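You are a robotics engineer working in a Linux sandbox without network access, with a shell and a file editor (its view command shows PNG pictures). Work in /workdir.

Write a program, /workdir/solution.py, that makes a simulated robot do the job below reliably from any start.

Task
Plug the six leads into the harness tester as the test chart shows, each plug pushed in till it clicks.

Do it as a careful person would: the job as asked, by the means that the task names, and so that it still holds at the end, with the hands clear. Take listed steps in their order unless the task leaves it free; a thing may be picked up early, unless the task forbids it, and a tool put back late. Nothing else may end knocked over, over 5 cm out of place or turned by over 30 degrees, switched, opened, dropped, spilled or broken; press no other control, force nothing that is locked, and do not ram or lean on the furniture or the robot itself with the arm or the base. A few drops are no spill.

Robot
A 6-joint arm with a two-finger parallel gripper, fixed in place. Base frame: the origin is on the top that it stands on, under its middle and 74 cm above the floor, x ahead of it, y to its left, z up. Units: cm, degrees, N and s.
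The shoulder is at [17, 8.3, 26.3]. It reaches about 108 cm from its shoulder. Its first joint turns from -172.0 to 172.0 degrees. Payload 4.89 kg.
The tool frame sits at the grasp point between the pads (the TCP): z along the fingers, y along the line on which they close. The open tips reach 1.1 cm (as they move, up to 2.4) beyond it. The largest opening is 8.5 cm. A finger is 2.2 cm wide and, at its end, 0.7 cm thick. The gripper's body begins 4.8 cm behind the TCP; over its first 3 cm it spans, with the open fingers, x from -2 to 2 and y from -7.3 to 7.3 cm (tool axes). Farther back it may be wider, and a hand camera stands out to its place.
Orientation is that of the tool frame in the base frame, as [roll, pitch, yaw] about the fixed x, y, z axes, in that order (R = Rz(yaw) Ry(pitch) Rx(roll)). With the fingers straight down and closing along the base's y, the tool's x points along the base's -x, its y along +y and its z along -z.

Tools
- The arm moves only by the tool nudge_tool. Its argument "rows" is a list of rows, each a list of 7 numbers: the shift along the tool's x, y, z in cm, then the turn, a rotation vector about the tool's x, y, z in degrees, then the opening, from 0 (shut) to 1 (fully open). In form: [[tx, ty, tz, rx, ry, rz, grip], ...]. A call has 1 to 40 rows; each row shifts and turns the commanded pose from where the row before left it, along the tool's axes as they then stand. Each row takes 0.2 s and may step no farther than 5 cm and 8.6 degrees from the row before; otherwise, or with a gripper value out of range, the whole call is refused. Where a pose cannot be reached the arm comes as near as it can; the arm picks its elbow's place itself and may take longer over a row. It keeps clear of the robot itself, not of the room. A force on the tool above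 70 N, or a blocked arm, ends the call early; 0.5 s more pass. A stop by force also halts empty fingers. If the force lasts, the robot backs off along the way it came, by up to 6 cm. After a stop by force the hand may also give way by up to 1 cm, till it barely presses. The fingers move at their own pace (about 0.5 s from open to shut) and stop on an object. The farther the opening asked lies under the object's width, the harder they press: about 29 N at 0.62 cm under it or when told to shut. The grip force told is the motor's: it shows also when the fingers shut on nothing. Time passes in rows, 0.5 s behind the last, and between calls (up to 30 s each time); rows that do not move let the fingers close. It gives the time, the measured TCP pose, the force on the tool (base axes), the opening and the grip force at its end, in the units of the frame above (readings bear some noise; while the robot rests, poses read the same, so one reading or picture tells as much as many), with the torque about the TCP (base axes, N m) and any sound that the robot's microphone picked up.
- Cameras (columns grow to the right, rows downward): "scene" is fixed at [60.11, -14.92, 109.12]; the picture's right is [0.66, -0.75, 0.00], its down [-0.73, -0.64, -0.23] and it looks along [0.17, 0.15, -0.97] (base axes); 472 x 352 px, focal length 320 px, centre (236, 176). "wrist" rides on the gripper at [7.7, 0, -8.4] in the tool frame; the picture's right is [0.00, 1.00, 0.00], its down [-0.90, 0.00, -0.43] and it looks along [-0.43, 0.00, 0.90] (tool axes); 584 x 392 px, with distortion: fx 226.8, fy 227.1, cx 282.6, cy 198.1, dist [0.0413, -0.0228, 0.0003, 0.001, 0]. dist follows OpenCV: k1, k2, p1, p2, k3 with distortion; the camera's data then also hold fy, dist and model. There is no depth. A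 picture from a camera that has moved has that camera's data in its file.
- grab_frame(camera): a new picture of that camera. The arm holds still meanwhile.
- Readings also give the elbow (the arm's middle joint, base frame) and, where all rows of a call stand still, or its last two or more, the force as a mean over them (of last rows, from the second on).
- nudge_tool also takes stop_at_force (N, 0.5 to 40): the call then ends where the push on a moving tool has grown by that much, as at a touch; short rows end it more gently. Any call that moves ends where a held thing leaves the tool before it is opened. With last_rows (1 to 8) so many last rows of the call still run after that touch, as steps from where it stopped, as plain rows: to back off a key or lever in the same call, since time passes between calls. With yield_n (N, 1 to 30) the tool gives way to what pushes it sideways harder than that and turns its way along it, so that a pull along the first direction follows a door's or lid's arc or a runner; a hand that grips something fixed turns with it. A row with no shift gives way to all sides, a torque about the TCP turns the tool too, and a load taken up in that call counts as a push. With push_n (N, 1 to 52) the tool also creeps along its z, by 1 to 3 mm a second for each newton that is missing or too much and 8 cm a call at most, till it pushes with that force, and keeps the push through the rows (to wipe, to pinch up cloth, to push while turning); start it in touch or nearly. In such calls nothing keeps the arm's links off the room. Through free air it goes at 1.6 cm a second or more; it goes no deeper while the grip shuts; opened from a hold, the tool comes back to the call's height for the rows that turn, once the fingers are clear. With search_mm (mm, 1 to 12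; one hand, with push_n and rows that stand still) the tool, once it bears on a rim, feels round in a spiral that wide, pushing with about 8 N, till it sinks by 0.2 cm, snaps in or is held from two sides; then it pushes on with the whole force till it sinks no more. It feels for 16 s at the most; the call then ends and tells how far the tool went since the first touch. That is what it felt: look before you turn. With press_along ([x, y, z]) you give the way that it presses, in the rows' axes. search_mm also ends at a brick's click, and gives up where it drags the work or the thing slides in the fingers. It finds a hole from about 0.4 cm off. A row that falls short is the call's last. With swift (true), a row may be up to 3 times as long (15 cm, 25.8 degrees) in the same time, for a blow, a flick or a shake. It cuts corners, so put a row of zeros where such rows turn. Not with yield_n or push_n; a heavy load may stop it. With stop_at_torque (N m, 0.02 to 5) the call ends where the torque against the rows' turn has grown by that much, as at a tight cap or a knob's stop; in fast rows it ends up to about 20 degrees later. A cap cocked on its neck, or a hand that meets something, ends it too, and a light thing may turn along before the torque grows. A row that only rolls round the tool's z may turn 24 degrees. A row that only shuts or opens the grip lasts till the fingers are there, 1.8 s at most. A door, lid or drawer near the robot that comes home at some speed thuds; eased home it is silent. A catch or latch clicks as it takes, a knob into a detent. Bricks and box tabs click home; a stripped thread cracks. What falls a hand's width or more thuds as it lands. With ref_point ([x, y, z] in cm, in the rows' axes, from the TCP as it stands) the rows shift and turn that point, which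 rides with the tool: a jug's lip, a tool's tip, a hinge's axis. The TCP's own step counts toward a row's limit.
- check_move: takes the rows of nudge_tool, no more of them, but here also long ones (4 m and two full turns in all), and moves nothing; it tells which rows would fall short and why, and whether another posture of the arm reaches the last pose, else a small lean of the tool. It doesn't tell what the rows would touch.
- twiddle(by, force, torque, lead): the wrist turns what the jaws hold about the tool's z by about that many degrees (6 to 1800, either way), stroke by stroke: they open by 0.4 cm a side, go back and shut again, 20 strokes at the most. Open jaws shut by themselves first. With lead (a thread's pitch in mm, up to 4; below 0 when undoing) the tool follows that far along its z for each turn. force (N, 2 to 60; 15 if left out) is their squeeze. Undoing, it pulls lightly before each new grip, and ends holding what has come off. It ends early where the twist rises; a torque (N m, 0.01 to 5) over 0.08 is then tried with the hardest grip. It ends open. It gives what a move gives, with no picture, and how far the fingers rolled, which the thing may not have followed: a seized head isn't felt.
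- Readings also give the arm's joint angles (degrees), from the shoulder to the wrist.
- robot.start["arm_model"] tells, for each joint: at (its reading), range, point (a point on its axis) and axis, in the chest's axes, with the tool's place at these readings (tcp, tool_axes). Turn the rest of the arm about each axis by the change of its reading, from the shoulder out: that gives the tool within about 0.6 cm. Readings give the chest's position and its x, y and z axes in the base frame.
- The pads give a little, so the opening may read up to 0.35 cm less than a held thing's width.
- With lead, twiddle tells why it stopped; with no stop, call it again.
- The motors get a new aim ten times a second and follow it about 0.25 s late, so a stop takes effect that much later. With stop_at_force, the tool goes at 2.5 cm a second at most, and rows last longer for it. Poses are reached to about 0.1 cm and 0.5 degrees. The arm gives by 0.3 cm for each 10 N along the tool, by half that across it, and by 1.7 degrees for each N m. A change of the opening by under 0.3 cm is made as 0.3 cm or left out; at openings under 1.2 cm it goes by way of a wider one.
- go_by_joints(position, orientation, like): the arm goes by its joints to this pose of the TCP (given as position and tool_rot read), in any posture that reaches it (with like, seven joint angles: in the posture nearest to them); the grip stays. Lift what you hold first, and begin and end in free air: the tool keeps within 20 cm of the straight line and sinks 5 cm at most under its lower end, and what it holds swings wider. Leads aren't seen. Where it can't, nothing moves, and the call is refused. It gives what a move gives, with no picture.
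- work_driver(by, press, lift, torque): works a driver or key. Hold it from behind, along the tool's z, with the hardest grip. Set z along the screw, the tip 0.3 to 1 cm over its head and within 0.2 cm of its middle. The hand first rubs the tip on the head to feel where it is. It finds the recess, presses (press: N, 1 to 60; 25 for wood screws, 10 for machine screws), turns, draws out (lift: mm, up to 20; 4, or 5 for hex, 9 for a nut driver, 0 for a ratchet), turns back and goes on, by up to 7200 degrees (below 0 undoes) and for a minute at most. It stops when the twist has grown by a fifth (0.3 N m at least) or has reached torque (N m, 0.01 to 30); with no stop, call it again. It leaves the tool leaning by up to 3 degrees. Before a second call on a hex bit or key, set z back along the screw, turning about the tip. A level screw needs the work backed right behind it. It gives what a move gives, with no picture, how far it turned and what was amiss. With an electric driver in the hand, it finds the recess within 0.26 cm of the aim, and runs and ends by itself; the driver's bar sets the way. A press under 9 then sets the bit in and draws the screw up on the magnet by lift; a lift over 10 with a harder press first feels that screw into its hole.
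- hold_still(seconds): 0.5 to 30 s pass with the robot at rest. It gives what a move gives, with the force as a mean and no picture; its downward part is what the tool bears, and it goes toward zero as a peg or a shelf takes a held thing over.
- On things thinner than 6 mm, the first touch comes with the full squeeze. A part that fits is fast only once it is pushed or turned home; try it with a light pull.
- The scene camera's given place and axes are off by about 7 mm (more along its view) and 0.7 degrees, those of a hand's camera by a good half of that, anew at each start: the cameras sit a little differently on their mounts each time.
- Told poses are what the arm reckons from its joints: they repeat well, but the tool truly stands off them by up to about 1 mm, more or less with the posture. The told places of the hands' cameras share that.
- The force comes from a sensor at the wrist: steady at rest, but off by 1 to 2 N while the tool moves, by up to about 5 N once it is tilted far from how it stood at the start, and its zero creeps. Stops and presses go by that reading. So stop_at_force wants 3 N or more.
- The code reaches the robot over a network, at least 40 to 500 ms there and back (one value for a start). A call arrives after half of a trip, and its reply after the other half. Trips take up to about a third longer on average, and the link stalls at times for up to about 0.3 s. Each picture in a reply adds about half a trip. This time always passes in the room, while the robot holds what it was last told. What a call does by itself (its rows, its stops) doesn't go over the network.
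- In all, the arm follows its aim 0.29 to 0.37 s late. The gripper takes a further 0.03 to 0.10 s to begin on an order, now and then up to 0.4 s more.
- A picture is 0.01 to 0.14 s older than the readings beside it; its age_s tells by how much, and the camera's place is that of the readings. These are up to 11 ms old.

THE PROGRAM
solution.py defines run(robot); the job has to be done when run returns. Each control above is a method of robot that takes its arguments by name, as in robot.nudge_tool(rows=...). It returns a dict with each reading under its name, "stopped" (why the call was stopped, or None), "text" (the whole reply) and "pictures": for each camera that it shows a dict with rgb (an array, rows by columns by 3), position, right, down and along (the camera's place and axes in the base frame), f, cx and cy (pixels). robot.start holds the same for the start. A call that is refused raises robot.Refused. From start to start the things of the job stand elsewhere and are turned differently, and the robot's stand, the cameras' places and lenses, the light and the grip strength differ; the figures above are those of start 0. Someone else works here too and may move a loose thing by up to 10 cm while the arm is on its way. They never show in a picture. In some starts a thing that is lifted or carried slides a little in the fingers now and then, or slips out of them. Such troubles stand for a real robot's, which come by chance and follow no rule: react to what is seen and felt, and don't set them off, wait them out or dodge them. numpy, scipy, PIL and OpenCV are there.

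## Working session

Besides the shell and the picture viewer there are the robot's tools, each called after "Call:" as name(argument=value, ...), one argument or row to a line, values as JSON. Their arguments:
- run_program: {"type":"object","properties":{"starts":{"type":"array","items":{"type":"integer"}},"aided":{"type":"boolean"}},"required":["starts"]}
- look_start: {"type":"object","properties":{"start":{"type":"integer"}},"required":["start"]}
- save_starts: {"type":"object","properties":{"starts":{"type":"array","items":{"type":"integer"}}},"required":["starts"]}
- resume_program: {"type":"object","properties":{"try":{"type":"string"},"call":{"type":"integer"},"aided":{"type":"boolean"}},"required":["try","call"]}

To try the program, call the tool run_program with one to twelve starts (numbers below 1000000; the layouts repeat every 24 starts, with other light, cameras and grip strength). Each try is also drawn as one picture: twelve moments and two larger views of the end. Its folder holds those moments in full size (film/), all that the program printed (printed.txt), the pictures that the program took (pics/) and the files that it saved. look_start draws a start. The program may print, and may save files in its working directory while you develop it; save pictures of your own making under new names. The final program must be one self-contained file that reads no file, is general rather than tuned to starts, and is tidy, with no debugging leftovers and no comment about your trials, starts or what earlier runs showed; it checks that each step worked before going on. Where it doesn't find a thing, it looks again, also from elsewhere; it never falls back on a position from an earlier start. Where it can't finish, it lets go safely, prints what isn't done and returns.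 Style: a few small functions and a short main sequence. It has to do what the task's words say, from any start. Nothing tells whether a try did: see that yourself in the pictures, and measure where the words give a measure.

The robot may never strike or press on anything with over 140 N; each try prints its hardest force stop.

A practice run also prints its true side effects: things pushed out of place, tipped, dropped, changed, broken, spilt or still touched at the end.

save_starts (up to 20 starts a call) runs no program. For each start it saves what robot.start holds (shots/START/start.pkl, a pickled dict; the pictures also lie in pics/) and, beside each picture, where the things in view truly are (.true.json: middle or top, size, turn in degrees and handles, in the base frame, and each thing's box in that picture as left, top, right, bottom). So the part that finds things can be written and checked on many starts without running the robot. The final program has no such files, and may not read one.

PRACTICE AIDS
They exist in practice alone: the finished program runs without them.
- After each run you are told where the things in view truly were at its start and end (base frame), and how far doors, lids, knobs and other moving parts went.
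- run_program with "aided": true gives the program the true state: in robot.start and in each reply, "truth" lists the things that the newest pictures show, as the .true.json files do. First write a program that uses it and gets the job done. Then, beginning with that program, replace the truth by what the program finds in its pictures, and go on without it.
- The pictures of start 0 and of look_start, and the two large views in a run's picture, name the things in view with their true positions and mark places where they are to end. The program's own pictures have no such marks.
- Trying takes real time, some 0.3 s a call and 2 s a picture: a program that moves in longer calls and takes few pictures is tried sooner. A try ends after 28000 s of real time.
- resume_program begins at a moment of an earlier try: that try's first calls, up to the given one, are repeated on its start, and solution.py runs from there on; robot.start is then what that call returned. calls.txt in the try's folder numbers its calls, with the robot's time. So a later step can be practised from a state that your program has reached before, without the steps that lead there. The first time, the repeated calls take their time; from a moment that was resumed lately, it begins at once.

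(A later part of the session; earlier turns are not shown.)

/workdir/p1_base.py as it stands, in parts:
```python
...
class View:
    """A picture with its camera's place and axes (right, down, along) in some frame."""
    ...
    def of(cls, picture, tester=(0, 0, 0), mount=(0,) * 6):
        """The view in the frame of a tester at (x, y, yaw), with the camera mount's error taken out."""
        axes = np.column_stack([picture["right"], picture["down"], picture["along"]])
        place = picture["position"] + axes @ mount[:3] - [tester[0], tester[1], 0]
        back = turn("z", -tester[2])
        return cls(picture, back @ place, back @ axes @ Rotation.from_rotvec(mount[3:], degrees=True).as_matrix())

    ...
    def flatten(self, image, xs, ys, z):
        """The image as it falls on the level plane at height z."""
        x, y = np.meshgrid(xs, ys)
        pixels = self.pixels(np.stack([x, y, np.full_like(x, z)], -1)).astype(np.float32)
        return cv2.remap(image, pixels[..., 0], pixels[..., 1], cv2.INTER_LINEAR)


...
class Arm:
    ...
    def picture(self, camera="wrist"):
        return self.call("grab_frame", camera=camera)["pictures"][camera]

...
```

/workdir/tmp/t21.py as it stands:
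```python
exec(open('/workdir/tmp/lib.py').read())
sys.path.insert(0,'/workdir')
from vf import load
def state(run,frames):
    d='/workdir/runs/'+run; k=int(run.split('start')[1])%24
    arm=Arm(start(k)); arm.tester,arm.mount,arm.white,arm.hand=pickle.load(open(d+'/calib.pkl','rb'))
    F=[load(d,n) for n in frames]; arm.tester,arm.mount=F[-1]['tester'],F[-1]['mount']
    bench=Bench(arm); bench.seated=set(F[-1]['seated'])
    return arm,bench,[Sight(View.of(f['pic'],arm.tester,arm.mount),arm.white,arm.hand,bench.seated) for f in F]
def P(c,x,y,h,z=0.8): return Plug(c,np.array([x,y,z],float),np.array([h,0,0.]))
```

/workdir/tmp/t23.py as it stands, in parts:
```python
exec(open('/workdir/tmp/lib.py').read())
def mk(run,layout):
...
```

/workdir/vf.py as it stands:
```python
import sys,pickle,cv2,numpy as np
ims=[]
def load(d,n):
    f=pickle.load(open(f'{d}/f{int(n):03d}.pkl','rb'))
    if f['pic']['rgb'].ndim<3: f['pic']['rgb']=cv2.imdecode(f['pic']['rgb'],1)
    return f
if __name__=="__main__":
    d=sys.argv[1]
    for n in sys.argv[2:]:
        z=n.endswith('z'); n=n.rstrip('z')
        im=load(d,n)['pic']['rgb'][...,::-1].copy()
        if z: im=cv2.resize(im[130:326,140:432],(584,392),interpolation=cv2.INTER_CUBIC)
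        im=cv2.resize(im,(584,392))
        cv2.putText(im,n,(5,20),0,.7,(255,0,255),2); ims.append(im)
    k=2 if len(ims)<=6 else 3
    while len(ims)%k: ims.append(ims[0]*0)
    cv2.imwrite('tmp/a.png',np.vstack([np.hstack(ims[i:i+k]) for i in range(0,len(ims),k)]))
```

Call:
run_program(
  starts=[1008,1009,1010,1011,1012,1013,1014,1015,1016,1017,1018,1019],
  aided=false,
)

```text
start 1008: the program ran to its end; ended at 981 s after 436 calls; force stops 0; side effects: none; picture: runs/060_start1008/film.png
truly, at the start (base frame, cm): red lead middle [87.7, 4.2, 0.3]; red plug middle [79.6, 13.5, 0.8], turned 27.0 degrees; red plug middle [84.5, 16.2, 0.8], turned 28.0 degrees; blue lead middle [45.6, -8.7, 0.3]; blue plug middle [44.7, 3.7, 0.8], turned -9.0 degrees; blue plug middle [50.3, 2.8, 0.8], turned -9.0 degrees; yellow lead middle [100.0, -0.8, 0.3]; yellow plug middle [102.4, 11.4, 0.8], turned -24.0 degrees; yellow plug middle [107.5, 9.1, 0.8], turned -24.0 degrees; white lead middle [62.9, -6.7, 0.3]; white plug middle [57.2, 4.3, 0.8], turned 14.0 degrees; white plug middle [62.7, 5.7, 0.8], turned 14.0 degrees; orange lead middle [68.0, 1.7, 0.3]; orange plug middle [67.0, 14.6, 0.8], turned -28.0 degrees; orange plug middle [72.0, 11.9, 0.8], turned -28.0 degrees; black lead middle [90.7, -3.2, 0.4]
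truly, at the end (base frame, cm): red lead middle [67.6, 10.0, 2.5]; red plug middle [51.5, 18.1, 4.6], turned 0.0 degrees; red plug middle [83.7, 18.1, 4.6], turned 0.0 degrees; blue lead middle [67.8, 7.7, 2.6]; blue plug middle [55.7, 18.1, 4.6], turned 0.0 degrees; blue plug middle [79.5, 18.1, 4.6], turned 0.0 degrees; yellow lead middle [76.0, 9.7, 3.1]; yellow plug middle [59.9, 18.1, 4.6], turned 0.0 degrees; yellow plug middle [92.1, 18.1, 4.6], turned 0.0 degrees; white lead middle [80.2, 9.7, 3.3]; white plug middle [64.1, 18.1, 4.6], turned 0.0 degrees; white plug middle [96.3, 18.1, 4.6], turned 0.0 degrees; orange lead middle [84.6, 9.8, 3.1]; orange plug middle [68.3, 18.1, 4.6], turned 0.0 degrees; orange plug middle [100.5, 18.1, 4.6], turned 0.0 degrees; black lead middle [80.1, 6.8, 2.1]
Plugging in the red lead.
Plugging in the black lead.
A step failed at 372 s: there is no way to a pose.
Plugging in the yellow lead.
Plugging in the orange lead.
Plugging in the white lead.
Plugging in the blue lead.
All twelve plugs have clicked in and sit as the chart shows.

start 1009: the program ran to its end; ended at 1162 s after 535 calls; force stops 0; side effects: none; picture: runs/060_start1009/film.png
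truly, at the start (base frame, cm): red lead middle [82.9, -1.9, 0.3]; red plug middle [78.8, 9.8, 0.8], turned 6.0 degrees; red plug middle [84.4, 10.4, 0.8], turned 6.0 degrees; blue lead middle [47.2, 5.0, 0.3]; blue plug middle [39.4, 14.5, 0.8], turned 26.0 degrees; blue plug middle [44.4, 17.0, 0.8], turned 26.0 degrees; yellow lead middle [96.7, -7.7, 0.3]; yellow plug middle [100.0, 4.2, 0.8], turned -3.0 degrees; white lead middle [60.1, -5.9, 0.3]; white plug middle [57.5, 6.2, 0.8], turned -1.0 degrees; white plug middle [63.1, 6.1, 0.8], turned -1.0 degrees; orange lead middle [75.4, 5.0, 0.3]; orange plug middle [73.3, 15.5, 0.8], turned 18.0 degrees; orange plug middle [78.6, 17.1, 0.8], turned 18.0 degrees; black lead middle [87.1, -9.2, 0.4]
truly, at the end (base frame, cm): red lead middle [68.8, 10.7, 2.2]; red plug middle [51.5, 18.1, 4.6], turned 0.0 degrees; red plug middle [83.7, 18.1, 4.6], turned 0.0 degrees; blue lead middle [67.7, 7.7, 2.5]; blue plug middle [55.7, 18.1, 4.6], turned 0.0 degrees; blue plug middle [79.5, 18.1, 4.6], turned 0.0 degrees; yellow lead middle [76.0, 9.7, 3.1]; yellow plug middle [59.9, 18.1, 4.6], turned 0.0 degrees; yellow plug middle [92.1, 18.1, 4.6], turned 0.0 degrees; white lead middle [80.2, 9.7, 3.1]; white plug middle [64.1, 18.1, 4.6], turned 0.0 degrees; white plug middle [96.3, 18.1, 4.6], turned 0.0 degrees; orange lead middle [83.7, 12.6, 2.6]; orange plug middle [68.3, 18.1, 4.6], turned 0.0 degrees; orange plug middle [100.6, 18.1, 4.6], turned 2.0 degrees; black lead middle [80.1, 6.8, 2.1]
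Plugging in the red lead.
Plugging in the orange lead.
A step failed at 425 s: the orange plug did not get to B6.
Plugging in the black lead.
Plugging in the yellow lead.
Plugging in the white lead.
Plugging in the blue lead.
All twelve plugs have clicked in and sit as the chart shows.

start 1010: the program ran to its end; ended at 1119 s after 532 calls; force stops 0; side effects: none; picture: runs/060_start1010/film.png
truly, at the start (base frame, cm): red lead middle [83.2, 3.5, 0.3]; red plug middle [80.1, 15.5, 0.8], turned 1.0 degrees; red plug middle [85.7, 15.7, 0.8], turned 1.0 degrees; blue lead middle [35.6, 2.6, 0.3]; blue plug middle [39.5, 14.4, 0.8], turned -31.0 degrees; blue plug middle [44.3, 11.5, 0.8], turned -31.0 degrees; yellow lead middle [97.0, -11.2, 0.3]; yellow plug middle [94.9, 1.1, 0.8], turned -3.0 degrees; yellow plug middle [100.5, 0.8, 0.8], turned -3.0 degrees; white lead middle [65.4, -7.1, 0.5]; white plug middle [57.6, 2.6, 0.8], turned 27.0 degrees; white plug middle [62.8, 5.1, 0.8], turned 25.0 degrees; orange lead middle [65.2, -3.7, 0.4]; orange plug middle [70.4, 7.5, 0.8], turned -37.0 degrees; black lead middle [97.7, 2.8, 0.4]; black plug middle [98.5, 13.0, 0.8], turned 9.0 degrees
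truly, at the end (base frame, cm): red lead middle [67.6, 10.0, 2.4]; red plug middle [51.5, 18.1, 4.6], turned 0.0 degrees; red plug middle [83.7, 18.1, 4.6], turned 0.0 degrees; blue lead middle [67.7, 7.7, 2.5]; blue plug middle [55.7, 18.1, 4.6], turned 0.0 degrees; blue plug middle [79.5, 18.1, 4.6], turned 0.0 degrees; yellow lead middle [76.0, 9.9, 2.8]; yellow plug middle [59.9, 18.1, 4.6], turned 0.0 degrees; yellow plug middle [92.1, 18.1, 4.6], turned 0.0 degrees; white lead middle [80.2, 9.8, 3.4]; white plug middle [96.3, 18.1, 4.6], turned 180.0 degrees; white plug middle [64.1, 18.1, 4.6], turned -180.0 degrees; orange lead middle [84.4, 9.8, 2.9]; orange plug middle [68.3, 18.1, 4.6], turned 0.0 degrees; orange plug middle [100.5, 18.1, 4.6], turned 0.0 degrees; black lead middle [77.9, 7.6, 2.0]
Plugging in the red lead.
Plugging in the black lead.
Plugging in the yellow lead.
Plugging in the orange lead.
A step failed at 628 s: the orange plug did not get to B6.
Plugging in the white lead.
Plugging in the blue lead.
All twelve plugs have clicked in and sit as the chart shows.

start 1011: the program ran to its end; ended at 995 s after 462 calls; force stops 0; side effects: none; picture: runs/060_start1011/film.png
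truly, at the start (base frame, cm): red lead middle [78.2, -2.7, 0.3]; red plug middle [76.8, 9.6, 0.8], turned -6.0 degrees; red plug middle [82.4, 9.0, 0.8], turned -6.0 degrees; blue lead middle [37.7, 8.5, 0.3]; blue plug middle [36.3, 20.8, 0.8], turned -7.0 degrees; blue plug middle [41.9, 20.2, 0.8], turned -7.0 degrees; yellow lead middle [102.8, -7.0, 0.3]; yellow plug middle [102.0, 5.4, 0.8], turned -9.0 degrees; yellow plug middle [107.5, 4.5, 0.8], turned -9.0 degrees; white lead middle [54.6, -6.7, 0.3]; white plug middle [55.4, 5.7, 0.8], turned -17.0 degrees; white plug middle [60.7, 4.1, 0.8], turned -17.0 degrees; orange lead middle [71.8, 4.3, 0.3]; orange plug middle [70.7, 16.7, 0.8], turned -8.0 degrees; orange plug middle [76.2, 15.9, 0.8], turned -8.0 degrees; black lead middle [96.5, 0.4, 0.3]
truly, at the end (base frame, cm): red lead middle [67.6, 10.0, 2.4]; red plug middle [51.5, 18.1, 4.6], turned 0.0 degrees; red plug middle [83.7, 18.1, 4.6], turned 0.0 degrees; blue lead middle [67.7, 7.7, 2.5]; blue plug middle [55.7, 18.1, 4.6], turned 0.0 degrees; blue plug middle [79.5, 18.1, 4.6], turned 0.0 degrees; yellow lead middle [76.0, 9.7, 3.4]; yellow plug middle [59.9, 18.1, 4.6], turned 0.0 degrees; yellow plug middle [92.1, 18.1, 4.6], turned 0.0 degrees; white lead middle [80.2, 9.8, 3.2]; white plug middle [64.1, 18.1, 4.6], turned 0.0 degrees; white plug middle [96.3, 18.1, 4.6], turned 0.0 degrees; orange lead middle [84.4, 9.8, 3.1]; orange plug middle [68.3, 18.1, 4.6], turned 0.0 degrees; orange plug middle [100.5, 18.1, 4.6], turned 0.0 degrees; black lead middle [80.2, 6.8, 2.1]
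Plugging in the red lead.
Plugging in the black lead.
Plugging in the orange lead.
Plugging in the white lead.
Plugging in the blue lead.
Plugging in the yellow lead.
All twelve plugs have clicked in and sit as the chart shows.

start 1012: the program ran to its end; ended at 946 s after 440 calls; force stops 0; side effects: none; picture: runs/060_start1012/film.png
truly, at the start (base frame, cm): red lead middle [87.5, -4.0, 0.3]; red plug middle [78.3, 4.4, 0.8], turned 35.0 degrees; red plug middle [82.9, 7.6, 0.8], turned 35.0 degrees; blue lead middle [38.5, 4.5, 0.3]; blue plug middle [42.2, 16.3, 0.8], turned -31.0 degrees; blue plug middle [47.1, 13.4, 0.8], turned -31.0 degrees; yellow lead middle [103.6, 5.0, 0.3]; yellow plug middle [105.0, 17.3, 0.8], turned -19.0 degrees; yellow plug middle [110.3, 15.4, 0.8], turned -19.0 degrees; white lead middle [52.9, -7.2, 0.3]; white plug middle [56.6, 4.6, 0.8], turned -30.0 degrees; white plug middle [61.4, 1.8, 0.8], turned -30.0 degrees; orange lead middle [64.5, 0.9, 0.3]; orange plug middle [59.7, 12.4, 0.8], turned -28.0 degrees; orange plug middle [64.7, 9.8, 0.8], turned -28.0 degrees; black lead middle [85.0, 3.7, 0.9]
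truly, at the end (base frame, cm): red lead middle [67.6, 10.0, 2.2]; red plug middle [51.5, 18.1, 4.6], turned 0.0 degrees; red plug middle [83.7, 18.1, 4.5], turned 0.0 degrees; blue lead middle [67.8, 7.7, 2.7]; blue plug middle [55.7, 18.1, 4.6], turned 0.0 degrees; blue plug middle [79.5, 18.1, 4.6], turned 0.0 degrees; yellow lead middle [75.9, 9.6, 3.7]; yellow plug middle [59.9, 18.1, 4.6], turned 0.0 degrees; yellow plug middle [92.1, 18.1, 4.6], turned 0.0 degrees; white lead middle [80.1, 9.7, 3.4]; white plug middle [64.1, 18.1, 4.6], turned 0.0 degrees; white plug middle [96.3, 18.1, 4.6], turned 0.0 degrees; orange lead middle [85.0, 11.0, 2.6]; orange plug middle [68.3, 18.1, 4.7], turned 0.0 degrees; orange plug middle [100.5, 18.1, 4.6], turned 0.0 degrees; black lead middle [80.5, 6.7, 2.3]
Plugging in the red lead.
A step failed at 212 s: the red lead was not gripped alone.
Plugging in the black lead.
Plugging in the orange lead.
Plugging in the white lead.
Plugging in the blue lead.
Plugging in the yellow lead.
All twelve plugs have clicked in and sit as the chart shows.

start 1013: the program ran to its end; ended at 1078 s after 503 calls; force stops 0; side effects: none; picture: runs/060_start1013/film.png
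truly, at the start (base frame, cm): red lead middle [83.0, -5.3, 0.3]; red plug middle [76.6, 5.3, 0.8], turned 18.0 degrees; red plug middle [81.9, 7.1, 0.8], turned 18.0 degrees; blue lead middle [39.1, -0.1, 0.3]; blue plug middle [43.7, 11.4, 0.8], turned -35.0 degrees; blue plug middle [48.3, 8.2, 0.8], turned -35.0 degrees; yellow lead middle [103.8, -6.2, 0.3]; yellow plug middle [102.4, 6.1, 0.8], turned -6.0 degrees; yellow plug middle [107.9, 5.5, 0.8], turned -6.0 degrees; white lead middle [62.2, -2.7, 0.3]; white plug middle [56.5, 8.3, 0.8], turned 14.0 degrees; white plug middle [61.9, 9.7, 0.8], turned 14.0 degrees; orange lead middle [72.8, 3.8, 0.3]; orange plug middle [69.2, 15.2, 0.8], turned 12.0 degrees; orange plug middle [74.7, 16.4, 0.8], turned 12.0 degrees; black lead middle [99.3, 2.7, 0.3]
truly, at the end (base frame, cm): red lead middle [67.6, 10.0, 2.4]; red plug middle [51.5, 18.1, 4.6], turned 0.0 degrees; red plug middle [83.7, 18.1, 4.5], turned 0.0 degrees; blue lead middle [67.7, 7.7, 2.5]; blue plug middle [55.7, 18.1, 4.6], turned 0.0 degrees; blue plug middle [79.5, 18.1, 4.6], turned 0.0 degrees; yellow lead middle [75.9, 9.7, 3.3]; yellow plug middle [59.9, 18.1, 4.6], turned 0.0 degrees; yellow plug middle [92.1, 18.1, 4.6], turned 0.0 degrees; white lead middle [80.2, 9.8, 3.0]; white plug middle [64.1, 18.1, 4.6], turned 0.0 degrees; white plug middle [96.3, 18.1, 4.6], turned 0.0 degrees; orange lead middle [84.2, 9.9, 2.9]; orange plug middle [68.3, 18.1, 4.6], turned 0.0 degrees; orange plug middle [100.5, 18.1, 4.6], turned 0.0 degrees; black lead middle [77.4, 8.0, 2.1]
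Plugging in the red lead.
Plugging in the black lead.
Plugging in the orange lead.
A step failed at 494 s: the orange plug is not between the fingers.
Plugging in the white lead.
Plugging in the blue lead.
Plugging in the yellow lead.
All twelve plugs have clicked in and sit as the chart shows.

start 1014: the program ran to its end; ended at 845 s after 408 calls; force stops 0; side effects: none; picture: runs/060_start1014/film.png
truly, at the start (base frame, cm): red lead middle [74.9, -2.1, 0.3]; red plug middle [77.4, 10.1, 0.8], turned -25.0 degrees; blue lead middle [45.9, -4.6, 0.3]; blue plug middle [39.5, 6.0, 0.8], turned 18.0 degrees; blue plug middle [44.8, 7.7, 0.8], turned 18.0 degrees; yellow lead middle [101.6, -2.8, 0.3]; yellow plug middle [103.2, 9.6, 0.8], turned -20.0 degrees; yellow plug middle [108.4, 7.6, 0.8], turned -20.0 degrees; white lead middle [52.3, 4.7, 0.3]; white plug middle [48.5, 16.5, 0.8], turned 5.0 degrees; white plug middle [54.1, 17.0, 0.8], turned 5.0 degrees; orange lead middle [66.0, 1.8, 0.3]; orange plug middle [63.5, 14.0, 0.8], turned -2.0 degrees; orange plug middle [69.1, 13.8, 0.8], turned -2.0 degrees; black lead middle [88.4, 4.1, 0.3]
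truly, at the end (base frame, cm): red lead middle [67.6, 10.0, 2.4]; red plug middle [51.5, 18.1, 4.6], turned 0.0 degrees; red plug middle [83.7, 18.1, 4.5], turned 0.0 degrees; blue lead middle [67.7, 7.7, 2.7]; blue plug middle [55.7, 18.1, 4.6], turned 0.0 degrees; blue plug middle [79.5, 18.1, 4.6], turned 0.0 degrees; yellow lead middle [76.0, 9.7, 3.3]; yellow plug middle [59.9, 18.1, 4.6], turned 0.0 degrees; yellow plug middle [92.1, 18.1, 4.6], turned 0.0 degrees; white lead middle [80.2, 9.7, 3.4]; white plug middle [64.1, 18.1, 4.6], turned 0.0 degrees; white plug middle [96.3, 18.1, 4.6], turned 0.0 degrees; orange lead middle [84.4, 9.7, 3.2]; orange plug middle [68.3, 18.1, 4.6], turned 0.0 degrees; orange plug middle [100.5, 18.1, 4.6], turned 0.0 degrees; black lead middle [80.2, 6.7, 2.1]
Plugging in the red lead.
Plugging in the black lead.
Plugging in the orange lead.
Plugging in the yellow lead.
Plugging in the white lead.
Plugging in the blue lead.
All twelve plugs have clicked in and sit as the chart shows.

start 1015: the program ran to its end; ended at 4298 s after 2337 calls; force stops 0; side effects: none; picture: runs/060_start1015/film.png
truly, at the start (base frame, cm): red lead middle [82.0, 0.5, 0.3]; red plug middle [82.6, 12.6, 0.8], turned -15.0 degrees; blue lead middle [40.7, 0.7, 0.3]; blue plug middle [38.1, 12.8, 0.8], turned -1.0 degrees; blue plug middle [43.7, 12.7, 0.8], turned -1.0 degrees; yellow lead middle [99.2, -3.8, 0.5]; yellow plug middle [104.4, 7.4, 0.8], turned -38.0 degrees; yellow plug middle [108.8, 4.2, 0.8], turned -40.0 degrees; white lead middle [60.7, -7.1, 0.3]; white plug middle [57.9, 4.9, 0.8], turned 0.0 degrees; white plug middle [63.5, 4.9, 0.8], turned 0.0 degrees; orange lead middle [71.4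, -5.4, 0.3]; orange plug middle [68.9, 6.8, 0.8], turned 2.0 degrees; orange plug middle [72.8, 6.5, 0.8], turned 7.0 degrees; black lead middle [103.5, -2.5, 0.4]
truly, at the end (base frame, cm): red lead middle [67.8, 10.0, 2.5]; red plug middle [51.5, 18.1, 4.6], turned 0.0 degrees; red plug middle [83.7, 18.1, 4.6], turned -1.0 degrees; blue lead middle [67.5, 7.7, 2.7]; blue plug middle [55.7, 18.0, 4.7], turned 0.0 degrees; blue plug middle [79.5, 18.1, 4.6], turned 0.0 degrees; yellow lead middle [75.3, 11.1, 3.2]; yellow plug middle [59.9, 18.1, 4.6], turned -179.0 degrees; yellow plug middle [92.1, 18.1, 4.5], turned 180.0 degrees; white lead middle [58.0, 11.4, 2.4]; white plug middle [76.1, 10.4, 0.9], turned 123.0 degrees; white plug middle [49.3, 10.2, 1.0], turned 62.0 degrees; orange lead middle [84.8, 10.0, 2.3]; orange plug middle [68.4, 18.0, 4.6], turned 3.0 degrees; orange plug middle [100.5, 18.1, 4.6], turned 0.0 degrees; black lead middle [80.0, 8.1, 3.4]
Plugging in the orange lead.
Plugging in the red lead.
Plugging in the black lead.
Plugging in the white lead.
Plugging in the yellow lead.
A step failed at 1012 s: the yellow plug did not get to B4.
Plugging in the yellow lead.
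A step failed at 1297 s: another lead is between the fingers with the yellow plug.
A step failed at 1332 s: another lead is between the fingers with the yellow plug.
A step failed at 1390 s: another lead is between the fingers with the yellow plug.
A step failed at 1442 s: another lead is between the fingers with the yellow plug.
A step failed at 1599 s: another lead is between the fingers with the yellow plug.
A step failed at 1689 s: the yellow plug is not between the fingers.
Plugging in the white lead.
A step failed at 1949 s: the white plug is not between the fingers.
A step failed at 2585 s: the white plug is not between the fingers.
A step failed at 2712 s: another lead is between the fingers with the white plug.
A step failed at 2983 s: the white plug is not between the fingers.
A step failed at 3030 s: the white plug is no longer there.
A step failed at 3154 s: the white lead was not gripped alone.
Plugging in the blue lead.
A step failed at 3732 s: the blue plug is not in its place between the fingers.
Plugging in the white lead.
A step failed at 3976 s: the white plug is no longer there.
A step failed at 4031 s: no loose white plug was found.
A step failed at 4100 s: the white lead was not gripped alone.
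Not done: white in A4, white in B5.

start 1016: the program ran to its end; ended at 1186 s after 565 calls; force stops 0; side effects: none; picture: runs/060_start1016/film.png
truly, at the start (base frame, cm): red lead middle [51.9, -3.5, 0.4]; red plug middle [46.1, -14.5, 0.8], turned 139.0 degrees; red plug middle [41.9, -10.9, 0.8], turned 139.0 degrees; blue lead middle [73.6, -41.4, 0.3]; blue plug middle [70.5, -53.4, 0.8], turned 152.0 degrees; yellow lead middle [41.3, 20.7, 0.3]; yellow plug middle [36.9, 9.1, 0.8], turned 146.0 degrees; yellow plug middle [32.2, 12.2, 0.8], turned 146.0 degrees; white lead middle [74.4, -12.7, 0.4]; white plug middle [71.9, -24.8, 0.8], turned 155.0 degrees; white plug middle [66.8, -22.5, 0.9], turned 157.0 degrees; orange lead middle [62.7, -18.9, 0.3]; orange plug middle [52.6, -26.2, 0.8], turned 113.0 degrees; orange plug middle [50.4, -21.0, 0.8], turned 113.0 degrees; black lead middle [51.4, 1.1, 0.4]; black plug middle [39.5, -3.8, 0.8], turned 103.0 degrees
truly, at the end (base frame, cm): red lead middle [58.3, -22.9, 2.6]; red plug middle [63.9, -40.0, 4.6], turned 135.0 degrees; red plug middle [41.2, -17.3, 4.6], turned 135.0 degrees; blue lead middle [59.7, -21.2, 2.5]; blue plug middle [60.9, -37.1, 4.6], turned 135.0 degrees; blue plug middle [44.1, -20.2, 4.6], turned 135.0 degrees; yellow lead middle [52.6, -16.8, 3.5]; yellow plug middle [58.0, -34.1, 4.6], turned 135.0 degrees; yellow plug middle [35.2, -11.3, 4.6], turned 135.0 degrees; white lead middle [49.5, -13.8, 3.2]; white plug middle [55.0, -31.1, 4.6], turned 135.0 degrees; white plug middle [32.3, -8.4, 4.6], turned 135.0 degrees; orange lead middle [46.4, -11.1, 2.4]; orange plug middle [52.0, -28.2, 4.6], turned 135.0 degrees; orange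 plug middle [29.3, -5.4, 4.6], turned 135.0 degrees; black lead middle [51.7, -11.8, 2.1]
Plugging in the orange lead.
Plugging in the red lead.
Plugging in the black lead.
A step failed at 573 s: the fingers ran into something.
Plugging in the white lead.
Plugging in the blue lead.
Plugging in the yellow lead.
All twelve plugs have clicked in and sit as the chart shows.

start 1017: the program ran to its end; ended at 1113 s after 492 calls; force stops 0; side effects: none; picture: runs/060_start1017/film.png
truly, at the start (base frame, cm): red lead middle [83.5, -6.0, 0.4]; red plug middle [77.9, 5.2, 0.8], turned 15.0 degrees; red plug middle [83.3, 6.4, 0.8], turned 14.0 degrees; blue lead middle [45.7, -3.6, 0.3]; blue plug middle [41.2, 8.0, 0.8], turned 8.0 degrees; blue plug middle [46.7, 8.8, 0.8], turned 8.0 degrees; yellow lead middle [106.1, -3.9, 0.3]; yellow plug middle [110.9, 7.6, 0.8], turned -9.0 degrees; white lead middle [63.4, -5.8, 0.3]; white plug middle [55.6, 3.8, 0.8], turned 26.0 degrees; white plug middle [60.6, 6.3, 0.8], turned 26.0 degrees; orange lead middle [75.4, 4.3, 0.5]; black lead middle [89.7, -3.9, 0.4]; test chart middle [75.9, 43.0, 18.5], turned 0.0 degrees
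truly, at the end (base frame, cm): red lead middle [67.5, 10.1, 2.4]; red plug middle [51.5, 18.1, 4.6], turned 0.0 degrees; red plug middle [83.7, 18.1, 4.6], turned 0.0 degrees; blue lead middle [67.6, 7.7, 2.4]; blue plug middle [55.7, 18.1, 4.6], turned 0.0 degrees; blue plug middle [79.5, 18.1, 4.6], turned 0.0 degrees; yellow lead middle [75.9, 9.7, 3.3]; yellow plug middle [59.9, 18.1, 4.6], turned 0.0 degrees; yellow plug middle [92.1, 18.1, 4.6], turned 0.0 degrees; white lead middle [80.2, 9.8, 3.0]; white plug middle [64.1, 18.1, 4.6], turned 0.0 degrees; white plug middle [96.3, 18.1, 4.6], turned 0.0 degrees; orange lead middle [84.7, 9.8, 2.3]; orange plug middle [68.3, 18.1, 4.6], turned 0.0 degrees; orange plug middle [100.5, 18.1, 4.6], turned 0.0 degrees; black lead middle [77.7, 8.0, 1.8]
Plugging in the orange lead.
Plugging in the red lead.
Plugging in the black lead.
Plugging in the white lead.
Plugging in the blue lead.
Plugging in the yellow lead.
All twelve plugs have clicked in and sit as the chart shows.

start 1018: the program ran to its end; ended at 1040 s after 487 calls; force stops 0; side effects: none; picture: runs/060_start1018/film.png
truly, at the start (base frame, cm): red lead middle [74.7, 4.6, 0.4]; red plug middle [77.8, 16.6, 0.8], turned -26.0 degrees; red plug middle [82.7, 14.1, 0.8], turned -28.0 degrees; blue lead middle [44.6, 2.7, 0.3]; blue plug middle [48.2, 14.6, 0.8], turned -4.0 degrees; yellow lead middle [102.3, -2.4, 0.3]; white lead middle [58.7, -4.3, 0.3]; white plug middle [53.3, 6.8, 0.8], turned 13.0 degrees; white plug middle [58.7, 8.1, 0.8], turned 13.0 degrees; orange lead middle [76.6, -4.3, 0.4]; orange plug middle [70.1, 6.5, 0.8], turned 21.0 degrees; orange plug middle [72.8, 6.6, 1.2], turned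 36.0 degrees; black lead middle [92.1, -2.8, 0.3]; black plug middle [88.3, 9.0, 0.8], turned 5.0 degrees; black plug middle [93.9, 9.5, 0.8], turned 5.0 degrees
truly, at the end (base frame, cm): red lead middle [67.6, 10.0, 2.4]; red plug middle [51.5, 18.1, 4.6], turned 0.0 degrees; red plug middle [83.7, 18.1, 4.6], turned 0.0 degrees; blue lead middle [67.8, 7.7, 2.6]; blue plug middle [55.7, 18.1, 4.6], turned 0.0 degrees; blue plug middle [79.5, 18.1, 4.6], turned 0.0 degrees; yellow lead middle [75.9, 9.6, 3.5]; yellow plug middle [59.9, 18.1, 4.6], turned 0.0 degrees; yellow plug middle [92.1, 18.1, 4.6], turned 0.0 degrees; white lead middle [80.2, 9.7, 3.4]; white plug middle [64.1, 18.1, 4.6], turned 0.0 degrees; white plug middle [96.3, 18.1, 4.6], turned 0.0 degrees; orange lead middle [84.3, 9.9, 3.2]; orange plug middle [100.5, 18.1, 4.6], turned 180.0 degrees; orange plug middle [68.3, 18.1, 4.6], turned -180.0 degrees; black lead middle [80.1, 6.8, 2.1]
Plugging in the red lead.
Plugging in the black lead.
Plugging in the orange lead.
Plugging in the white lead.
Plugging in the blue lead.
Plugging in the yellow lead.
All twelve plugs have clicked in and sit as the chart shows.

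start 1019: the program ran to its end; ended at 1032 s after 488 calls; force stops 1, the hardest at 70 N; side effects: none; picture: runs/060_start1019/film.png
truly, at the start (base frame, cm): red lead middle [82.1, 2.3, 0.3]; red plug middle [81.0, 14.6, 0.8], turned -8.0 degrees; red plug middle [86.5, 13.8, 0.8], turned -8.0 degrees; blue lead middle [40.4, 0.8, 0.3]; blue plug middle [39.3, 13.2, 0.8], turned -8.0 degrees; blue plug middle [44.8, 12.4, 0.8], turned -8.0 degrees; yellow lead middle [99.4, -7.0, 0.5]; yellow plug middle [103.2, 4.4, 0.8], turned -38.0 degrees; yellow plug middle [109.0, 1.6, 0.8], turned -33.0 degrees; white lead middle [56.0, -1.6, 0.3]; white plug middle [52.6, 10.3, 0.8], turned 3.0 degrees; white plug middle [58.2, 10.6, 0.8], turned 3.0 degrees; orange lead middle [69.2, 0.4, 0.3]; orange plug middle [65.6, 12.3, 0.8], turned 4.0 degrees; orange plug middle [71.2, 12.6, 0.8], turned 4.0 degrees; black lead middle [98.4, -7.6, 0.5]
truly, at the end (base frame, cm): red lead middle [67.6, 10.0, 2.5]; red plug middle [51.5, 18.1, 4.6], turned 0.0 degrees; red plug middle [83.7, 18.1, 4.7], turned 0.0 degrees; blue lead middle [67.7, 7.7, 2.6]; blue plug middle [55.7, 18.1, 4.6], turned 0.0 degrees; blue plug middle [79.5, 18.1, 4.6], turned 0.0 degrees; yellow lead middle [76.0, 10.0, 2.9]; yellow plug middle [92.1, 18.1, 4.6], turned 180.0 degrees; yellow plug middle [59.9, 18.1, 4.6], turned -180.0 degrees; white lead middle [80.2, 9.7, 3.4]; white plug middle [64.1, 18.1, 4.6], turned 0.0 degrees; white plug middle [96.3, 18.1, 4.6], turned 0.0 degrees; orange lead middle [84.4, 9.7, 3.3]; orange plug middle [68.3, 18.1, 4.6], turned 0.0 degrees; orange plug middle [100.5, 18.1, 4.6], turned 0.0 degrees; black lead middle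 [80.1, 6.7, 2.3]
Plugging in the red lead.
Plugging in the yellow lead.
A step failed at 450 s: the yellow plug could not be set aside.
Plugging in the black lead.
Plugging in the orange lead.
Plugging in the white lead.
Plugging in the blue lead.
All twelve plugs have clicked in and sit as the chart shows.
```

```bash
cd /workdir && cp solution.py old/final_v1.py && ls runs/060_start1015 && ls runs/060_start1015/pics | head -6 && ls runs/060_start1015/pics | wc -l && sed -n '40,75p' runs/060_start1015/calls.txt | cut -c1-200; cat tmp/flat.py; cat vg.py
```

```text
calls.txt
film
film.png
pics
printed.txt
solution.py
000_scene.json
000_scene.png
000_wrist.json
000_wrist.png
003_wrist.json
003_wrist.png
1622
40 101.0 s nudge_tool
41 107.3 s nudge_tool
42 108.4 s nudge_tool
43 111.8 s nudge_tool
44 115.7 s nudge_tool
45 115.8 s grab_frame
46 117.4 s nudge_tool
47 117.5 s grab_frame
48 120.0 s nudge_tool
49 120.1 s grab_frame
50 122.6 s nudge_tool
51 122.6 s grab_frame
52 124.3 s nudge_tool
53 124.4 s grab_frame
54 132.0 s nudge_tool
55 132.1 s grab_frame
56 133.9 s nudge_tool
57 134.0 s grab_frame
58 135.6 s nudge_tool
59 135.7 s grab_frame
60 137.6 s nudge_tool
61 137.7 s grab_frame
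62 139.3 s nudge_tool
63 139.4 s grab_frame
64 149.6 s nudge_tool
65 150.7 s nudge_tool
66 152.2 s nudge_tool
67 153.3 s nudge_tool
68 159.0 s nudge_tool
69 160.1 s nudge_tool
70 161.2 s nudge_tool
71 164.7 s nudge_tool
72 166.6 s nudge_tool
73 166.7 s grab_frame
74 168.4 s nudge_tool
75 168.4 s grab_frame
# flattened montage of surveys: RUN:lastframe ...
exec(open('/workdir/tmp/t21.py').read())
ims=[]
for a in sys.argv[1:]:
    run,n=a.split(':'); n=int(n)
    arm,bench,sights=state(run,[str(i) for i in range(n-4,n+1)])
    xs,ys=np.arange(-42,42,0.13),np.arange(0,-38,-0.13)
    X,Y=np.meshgrid(xs,ys)
    w=np.array([s.view.flatten(np.float32(~arm.hand),xs,ys,0.3)/np.hypot(np.hypot(X-s.view.place[0],Y-s.view.place[1]),20) for s in sights]).argmax(0)
    rgb=np.choose(w[...,None],[s.view.flatten(s.view.picture['rgb'],xs,ys,0.3) for s in sights]).copy()
    cv2.putText(rgb,a,(5,25),0,.7,(255,0,255),2)
    ims.append(rgb)
while len(ims)%3: ims.append(ims[0]*0)
cv2.imwrite('/workdir/tmp/a.png',np.vstack([np.hstack(ims[i:i+3]) for i in range(0,len(ims),3)])[...,::-1])
import sys,cv2,numpy as np
from vf import load
ims=[]
for a in sys.argv[1:]:
    r,ns=a.split(':')
    for n in ns.split(','):
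        z=n.endswith('z'); im=load('runs/'+r,n.rstrip('z'))['pic']['rgb'][...,::-1].copy()
        if z: im=cv2.resize(im[130:326,140:432],(584,392),interpolation=cv2.INTER_CUBIC)
        im=cv2.resize(im,(584,392))[:330]; cv2.putText(im,r+':'+n,(5,20),0,.6,(255,0,255),2); ims.append(im)
k=2 if len(ims)<=4 else 3
while len(ims)%k: ims.append(ims[0]*0)
cv2.imwrite('tmp/a.png',np.vstack([np.hstack(ims[i:i+k]) for i in range(0,len(ims),k)]))
```

View /workdir/runs/060_start1015/film.png

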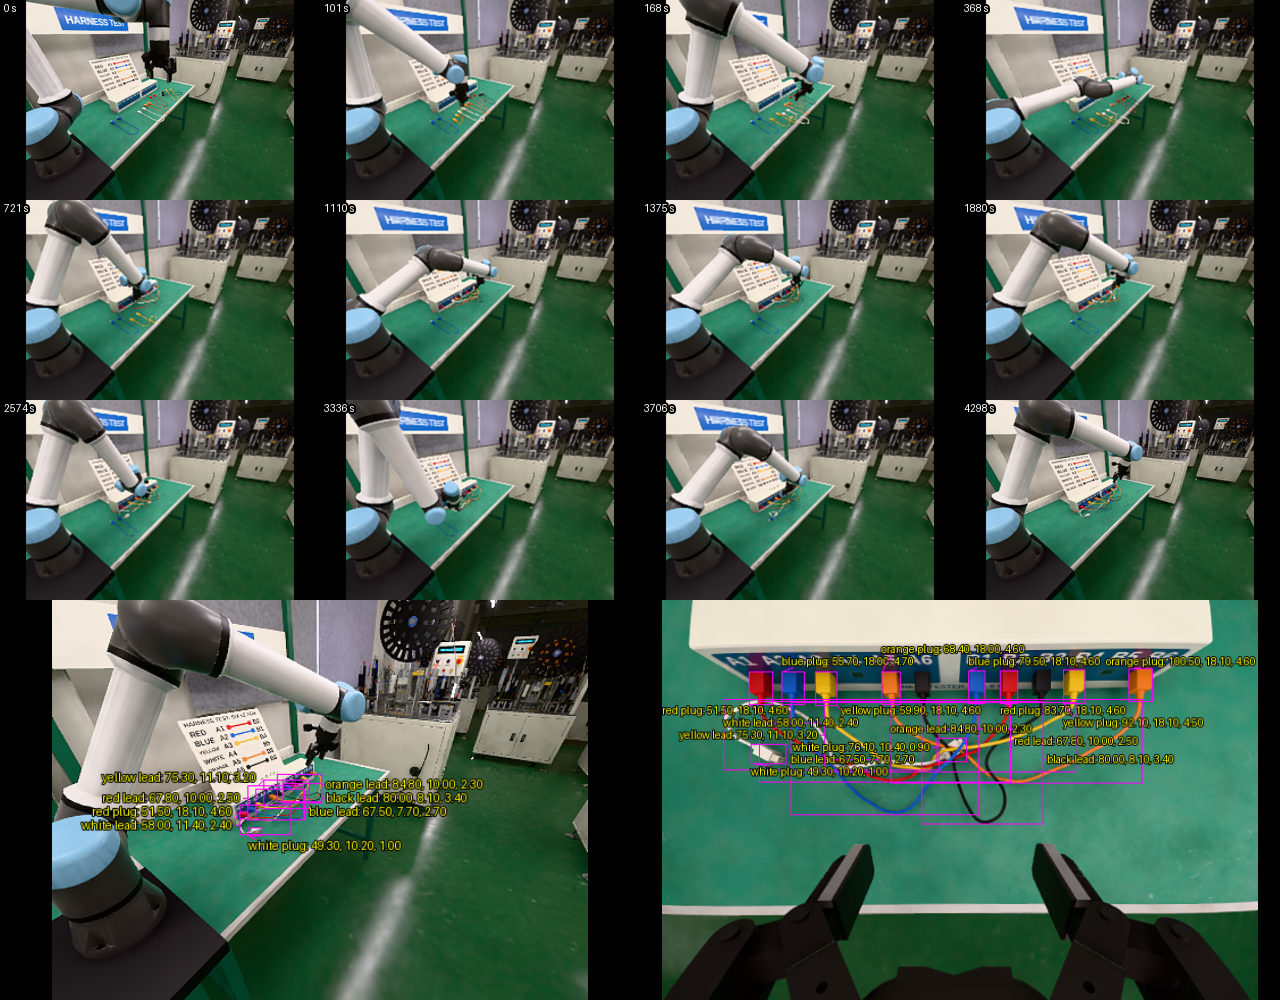

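```bash
cd /workdir && cat > tmp/flat2.py <<'E'
# flattened montage from pics/: RUN call call ... (last call of a group of N pictures)  ; list: RUN list
exec(open('/workdir/tmp/lib.py').read())
import json,glob
run=sys.argv[1]; d='/workdir/runs/'+run
k=int(run.split('start')[1])%24
TESTER=np.array([76,19.52,0.])
if k in (8,22,14,19,21):
    TESTER=pickle.load(open(sorted(f for f in glob.glob('/workdir/runs/05*/calib.pkl') if int(f.split('start')[1].split('/')[0])%24==k)[-1],'rb'))[0]
T={int(l.split()[0]):float(l.split()[1]) for l in open(d+'/calls.txt') if l[0].isdigit()}
def view(n):
    j=json.load(open(f'{d}/pics/{n:03d}_wrist.json')); j['rgb']=cv2.imread(f'{d}/pics/{n:03d}_wrist.png')[...,::-1].copy()
    for a in ('position','right','down','along'): j[a]=np.array(j[a])
    return View.of(j,TESTER)
N=sorted(int(f.split('/')[-1].split('_')[0]) for f in glob.glob(d+'/pics/*_wrist.json'))
if sys.argv[2]=='list':
    out=[]
    for i,n in enumerate(N[4:],4):
        if N[i-4]==n-8:
            P=[json.load(open(f'{d}/pics/{m:03d}_wrist.json'))['position'][2] for m in N[i-4:i+1]]
            if all(abs(z-28)<0.6 for z in P): out.append(f'{n}@{T[n]:.0f}')
    print(' '.join(out)); sys.exit()
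hand=pickle.load(open('/workdir/runs/059_start597/calib.pkl','rb'))[3]
ims=[]
for a in sys.argv[2:]:
    n,c=(list(map(int,a.split('x')))+[5])[:2]; i=max(i for i,m in enumerate(N) if m<=n)
    V=[view(m) for m in N[i-c+1:i+1]]
    xs,ys=np.arange(-42,42,0.13),np.arange(0,-38,-0.13)
    X,Y=np.meshgrid(xs,ys)
    w=np.array([v.flatten(np.float32(~hand),xs,ys,0.3)/np.hypot(np.hypot(X-v.place[0],Y-v.place[1]),20) for v in V]).argmax(0)
    rgb=np.choose(w[...,None],[v.flatten(v.picture['rgb'],xs,ys,0.3) for v in V]).copy()
    cv2.putText(rgb,f'{N[i]} t{T[N[i]]:.0f}',(5,25),0,.7,(255,0,255),2); ims.append(rgb)
while len(ims)%3: ims.append(ims[0]*0)
cv2.imwrite('/workdir/tmp/a.png',np.vstack([np.hstack(ims[i:i+3]) for i in range(0,len(ims),3)])[...,::-1])
E
cat tmp/lib.py | head; python tmp/flat2.py 060_start1015 list
```

```text
import sys,pickle,glob,time,numpy as np
exec(''.join(open(f'/workdir/{f}.py').read() for f in ('p1_base','p2_tester','p3_see','p4_bench','p5_handle')))
np.set_printoptions(suppress=True,linewidth=200)
def log(*a): pass
class R: pass
TESTERS=pickle.load(open('/workdir/tmp/testers.pkl','rb'))
SHOTS=sorted(int(d.split('/')[-1]) for d in glob.glob('/workdir/shots/*'))
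def start(n):
    r=R(); r.start=pickle.load(open(f'/workdir/shots/{n}/start.pkl','rb')); return r
142@303 162@338 182@388 243@504 300@624 351@730 403@815 615@1244 968@1988 2006@3809 2175@4048
```

```bash
cd /workdir && ls runs/060_start1015/pics | grep wrist.png | head -32 | cut -c1-3 | tr '\n' ' '; python tmp/flat2.py 060_start1015 34 53 83 142 182 300 403 615 968
```

```text
000 003 006 010 013 017 020 024 027 030 032 034 037 059 061 063 066 068 071 073 075 077 080 092 095 097 099 101 101 101 101 102 
```

View /workdir/tmp/a.png

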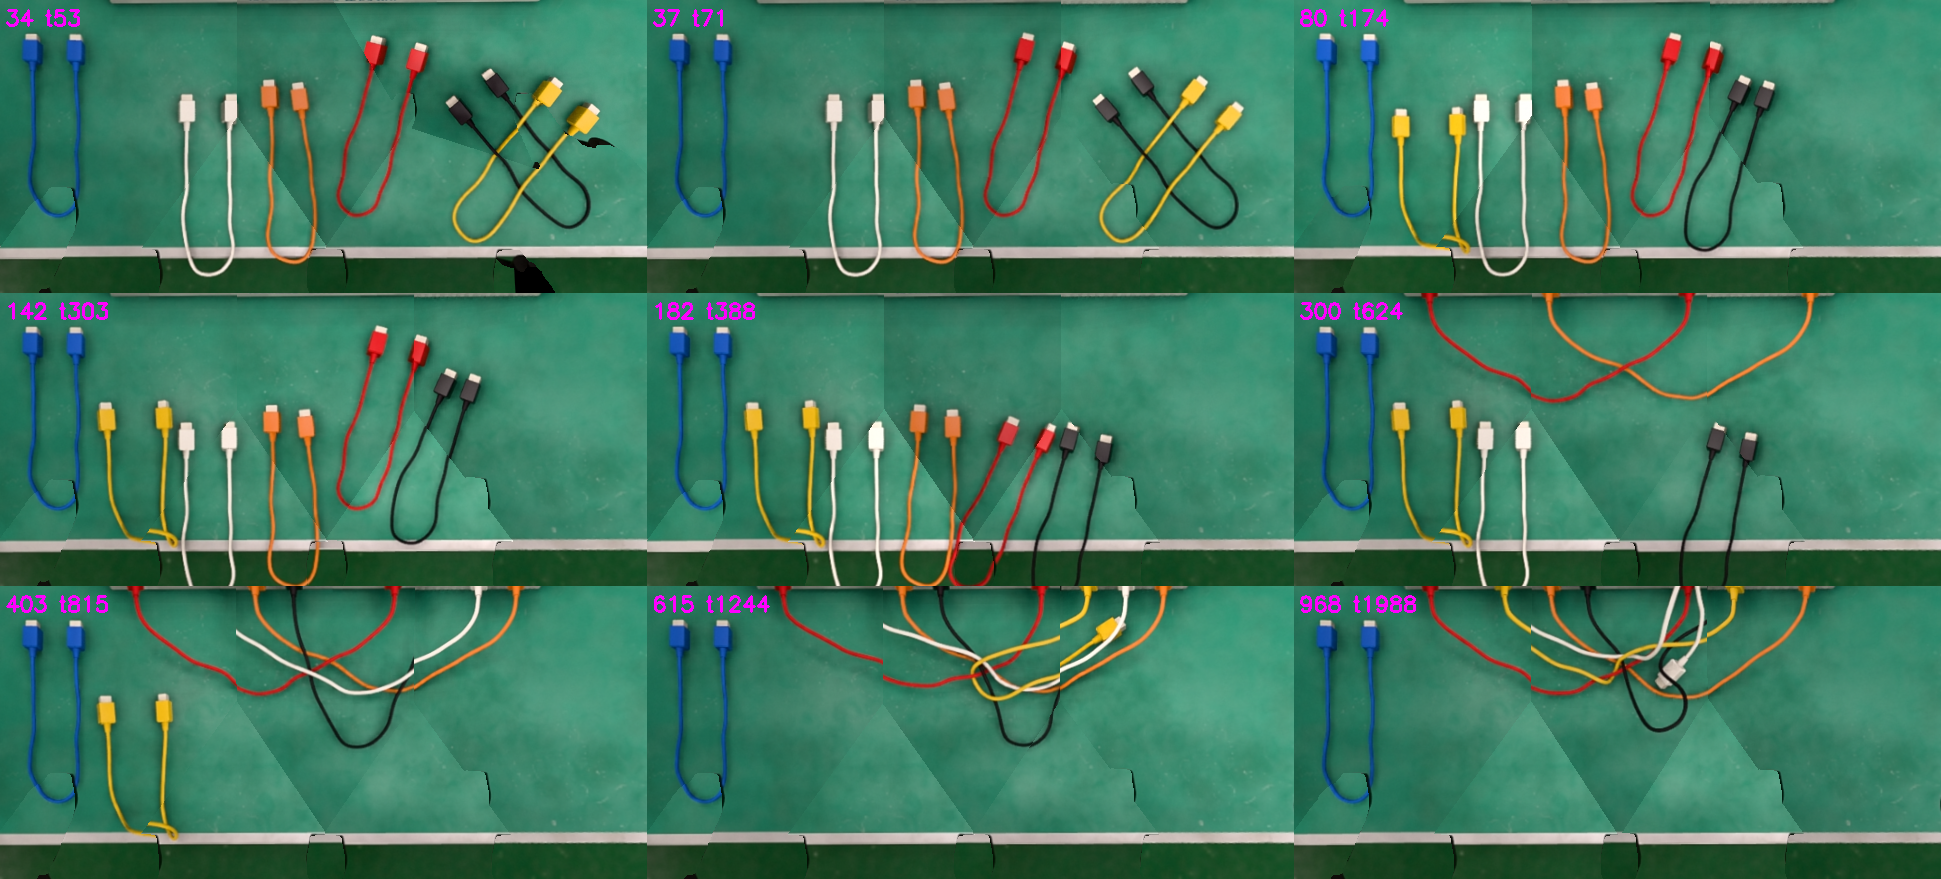

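```bash
cd /workdir && cat > vp.py <<'E'
import sys,cv2,numpy as np,glob
# vp.py RUN first last count
run=sys.argv[1]; d='runs/'+run
T={int(l.split()[0]):float(l.split()[1]) for l in open(d+'/calls.txt') if l[0].isdigit()}
N=sorted(int(f.split('/')[-1].split('_')[0]) for f in glob.glob(d+'/pics/*_wrist.png'))
if ',' in sys.argv[2]: S=[min(N,key=lambda m:abs(m-int(x))) for x in sys.argv[2].split(',')]
else:
    S=[n for n in N if int(sys.argv[2])<=n<=int(sys.argv[3])]; print(S)
    S=[S[i] for i in np.unique(np.linspace(0,len(S)-1,int(sys.argv[4])).round().astype(int))]
ims=[]
for n in S:
    im=cv2.resize(cv2.imread(f'{d}/pics/{n:03d}_wrist.png')[:330],(438,248),interpolation=cv2.INTER_AREA); cv2.putText(im,f'{n} t{T.get(n,0):.0f}',(5,20),0,.6,(255,0,255),2); ims.append(im)
k=4
while len(ims)%k: ims.append(ims[0]*0)
cv2.imwrite('tmp/a.png',np.vstack([np.hstack(ims[i:i+k]) for i in range(0,len(ims),k)]))
E
python vp.py 060_start1015 404 605 20
```

```text
[405, 407, 409, 414, 422, 424, 426, 431, 438, 441, 443, 448, 455, 457, 459, 464, 472, 474, 476, 481, 488, 490, 492, 495, 497, 499, 501, 503, 512, 514, 516, 525, 529, 535, 537, 539, 541, 543, 549, 558, 560, 562, 564, 566, 568, 570, 572, 574, 576, 578, 580, 582, 585, 587, 592, 601]
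```

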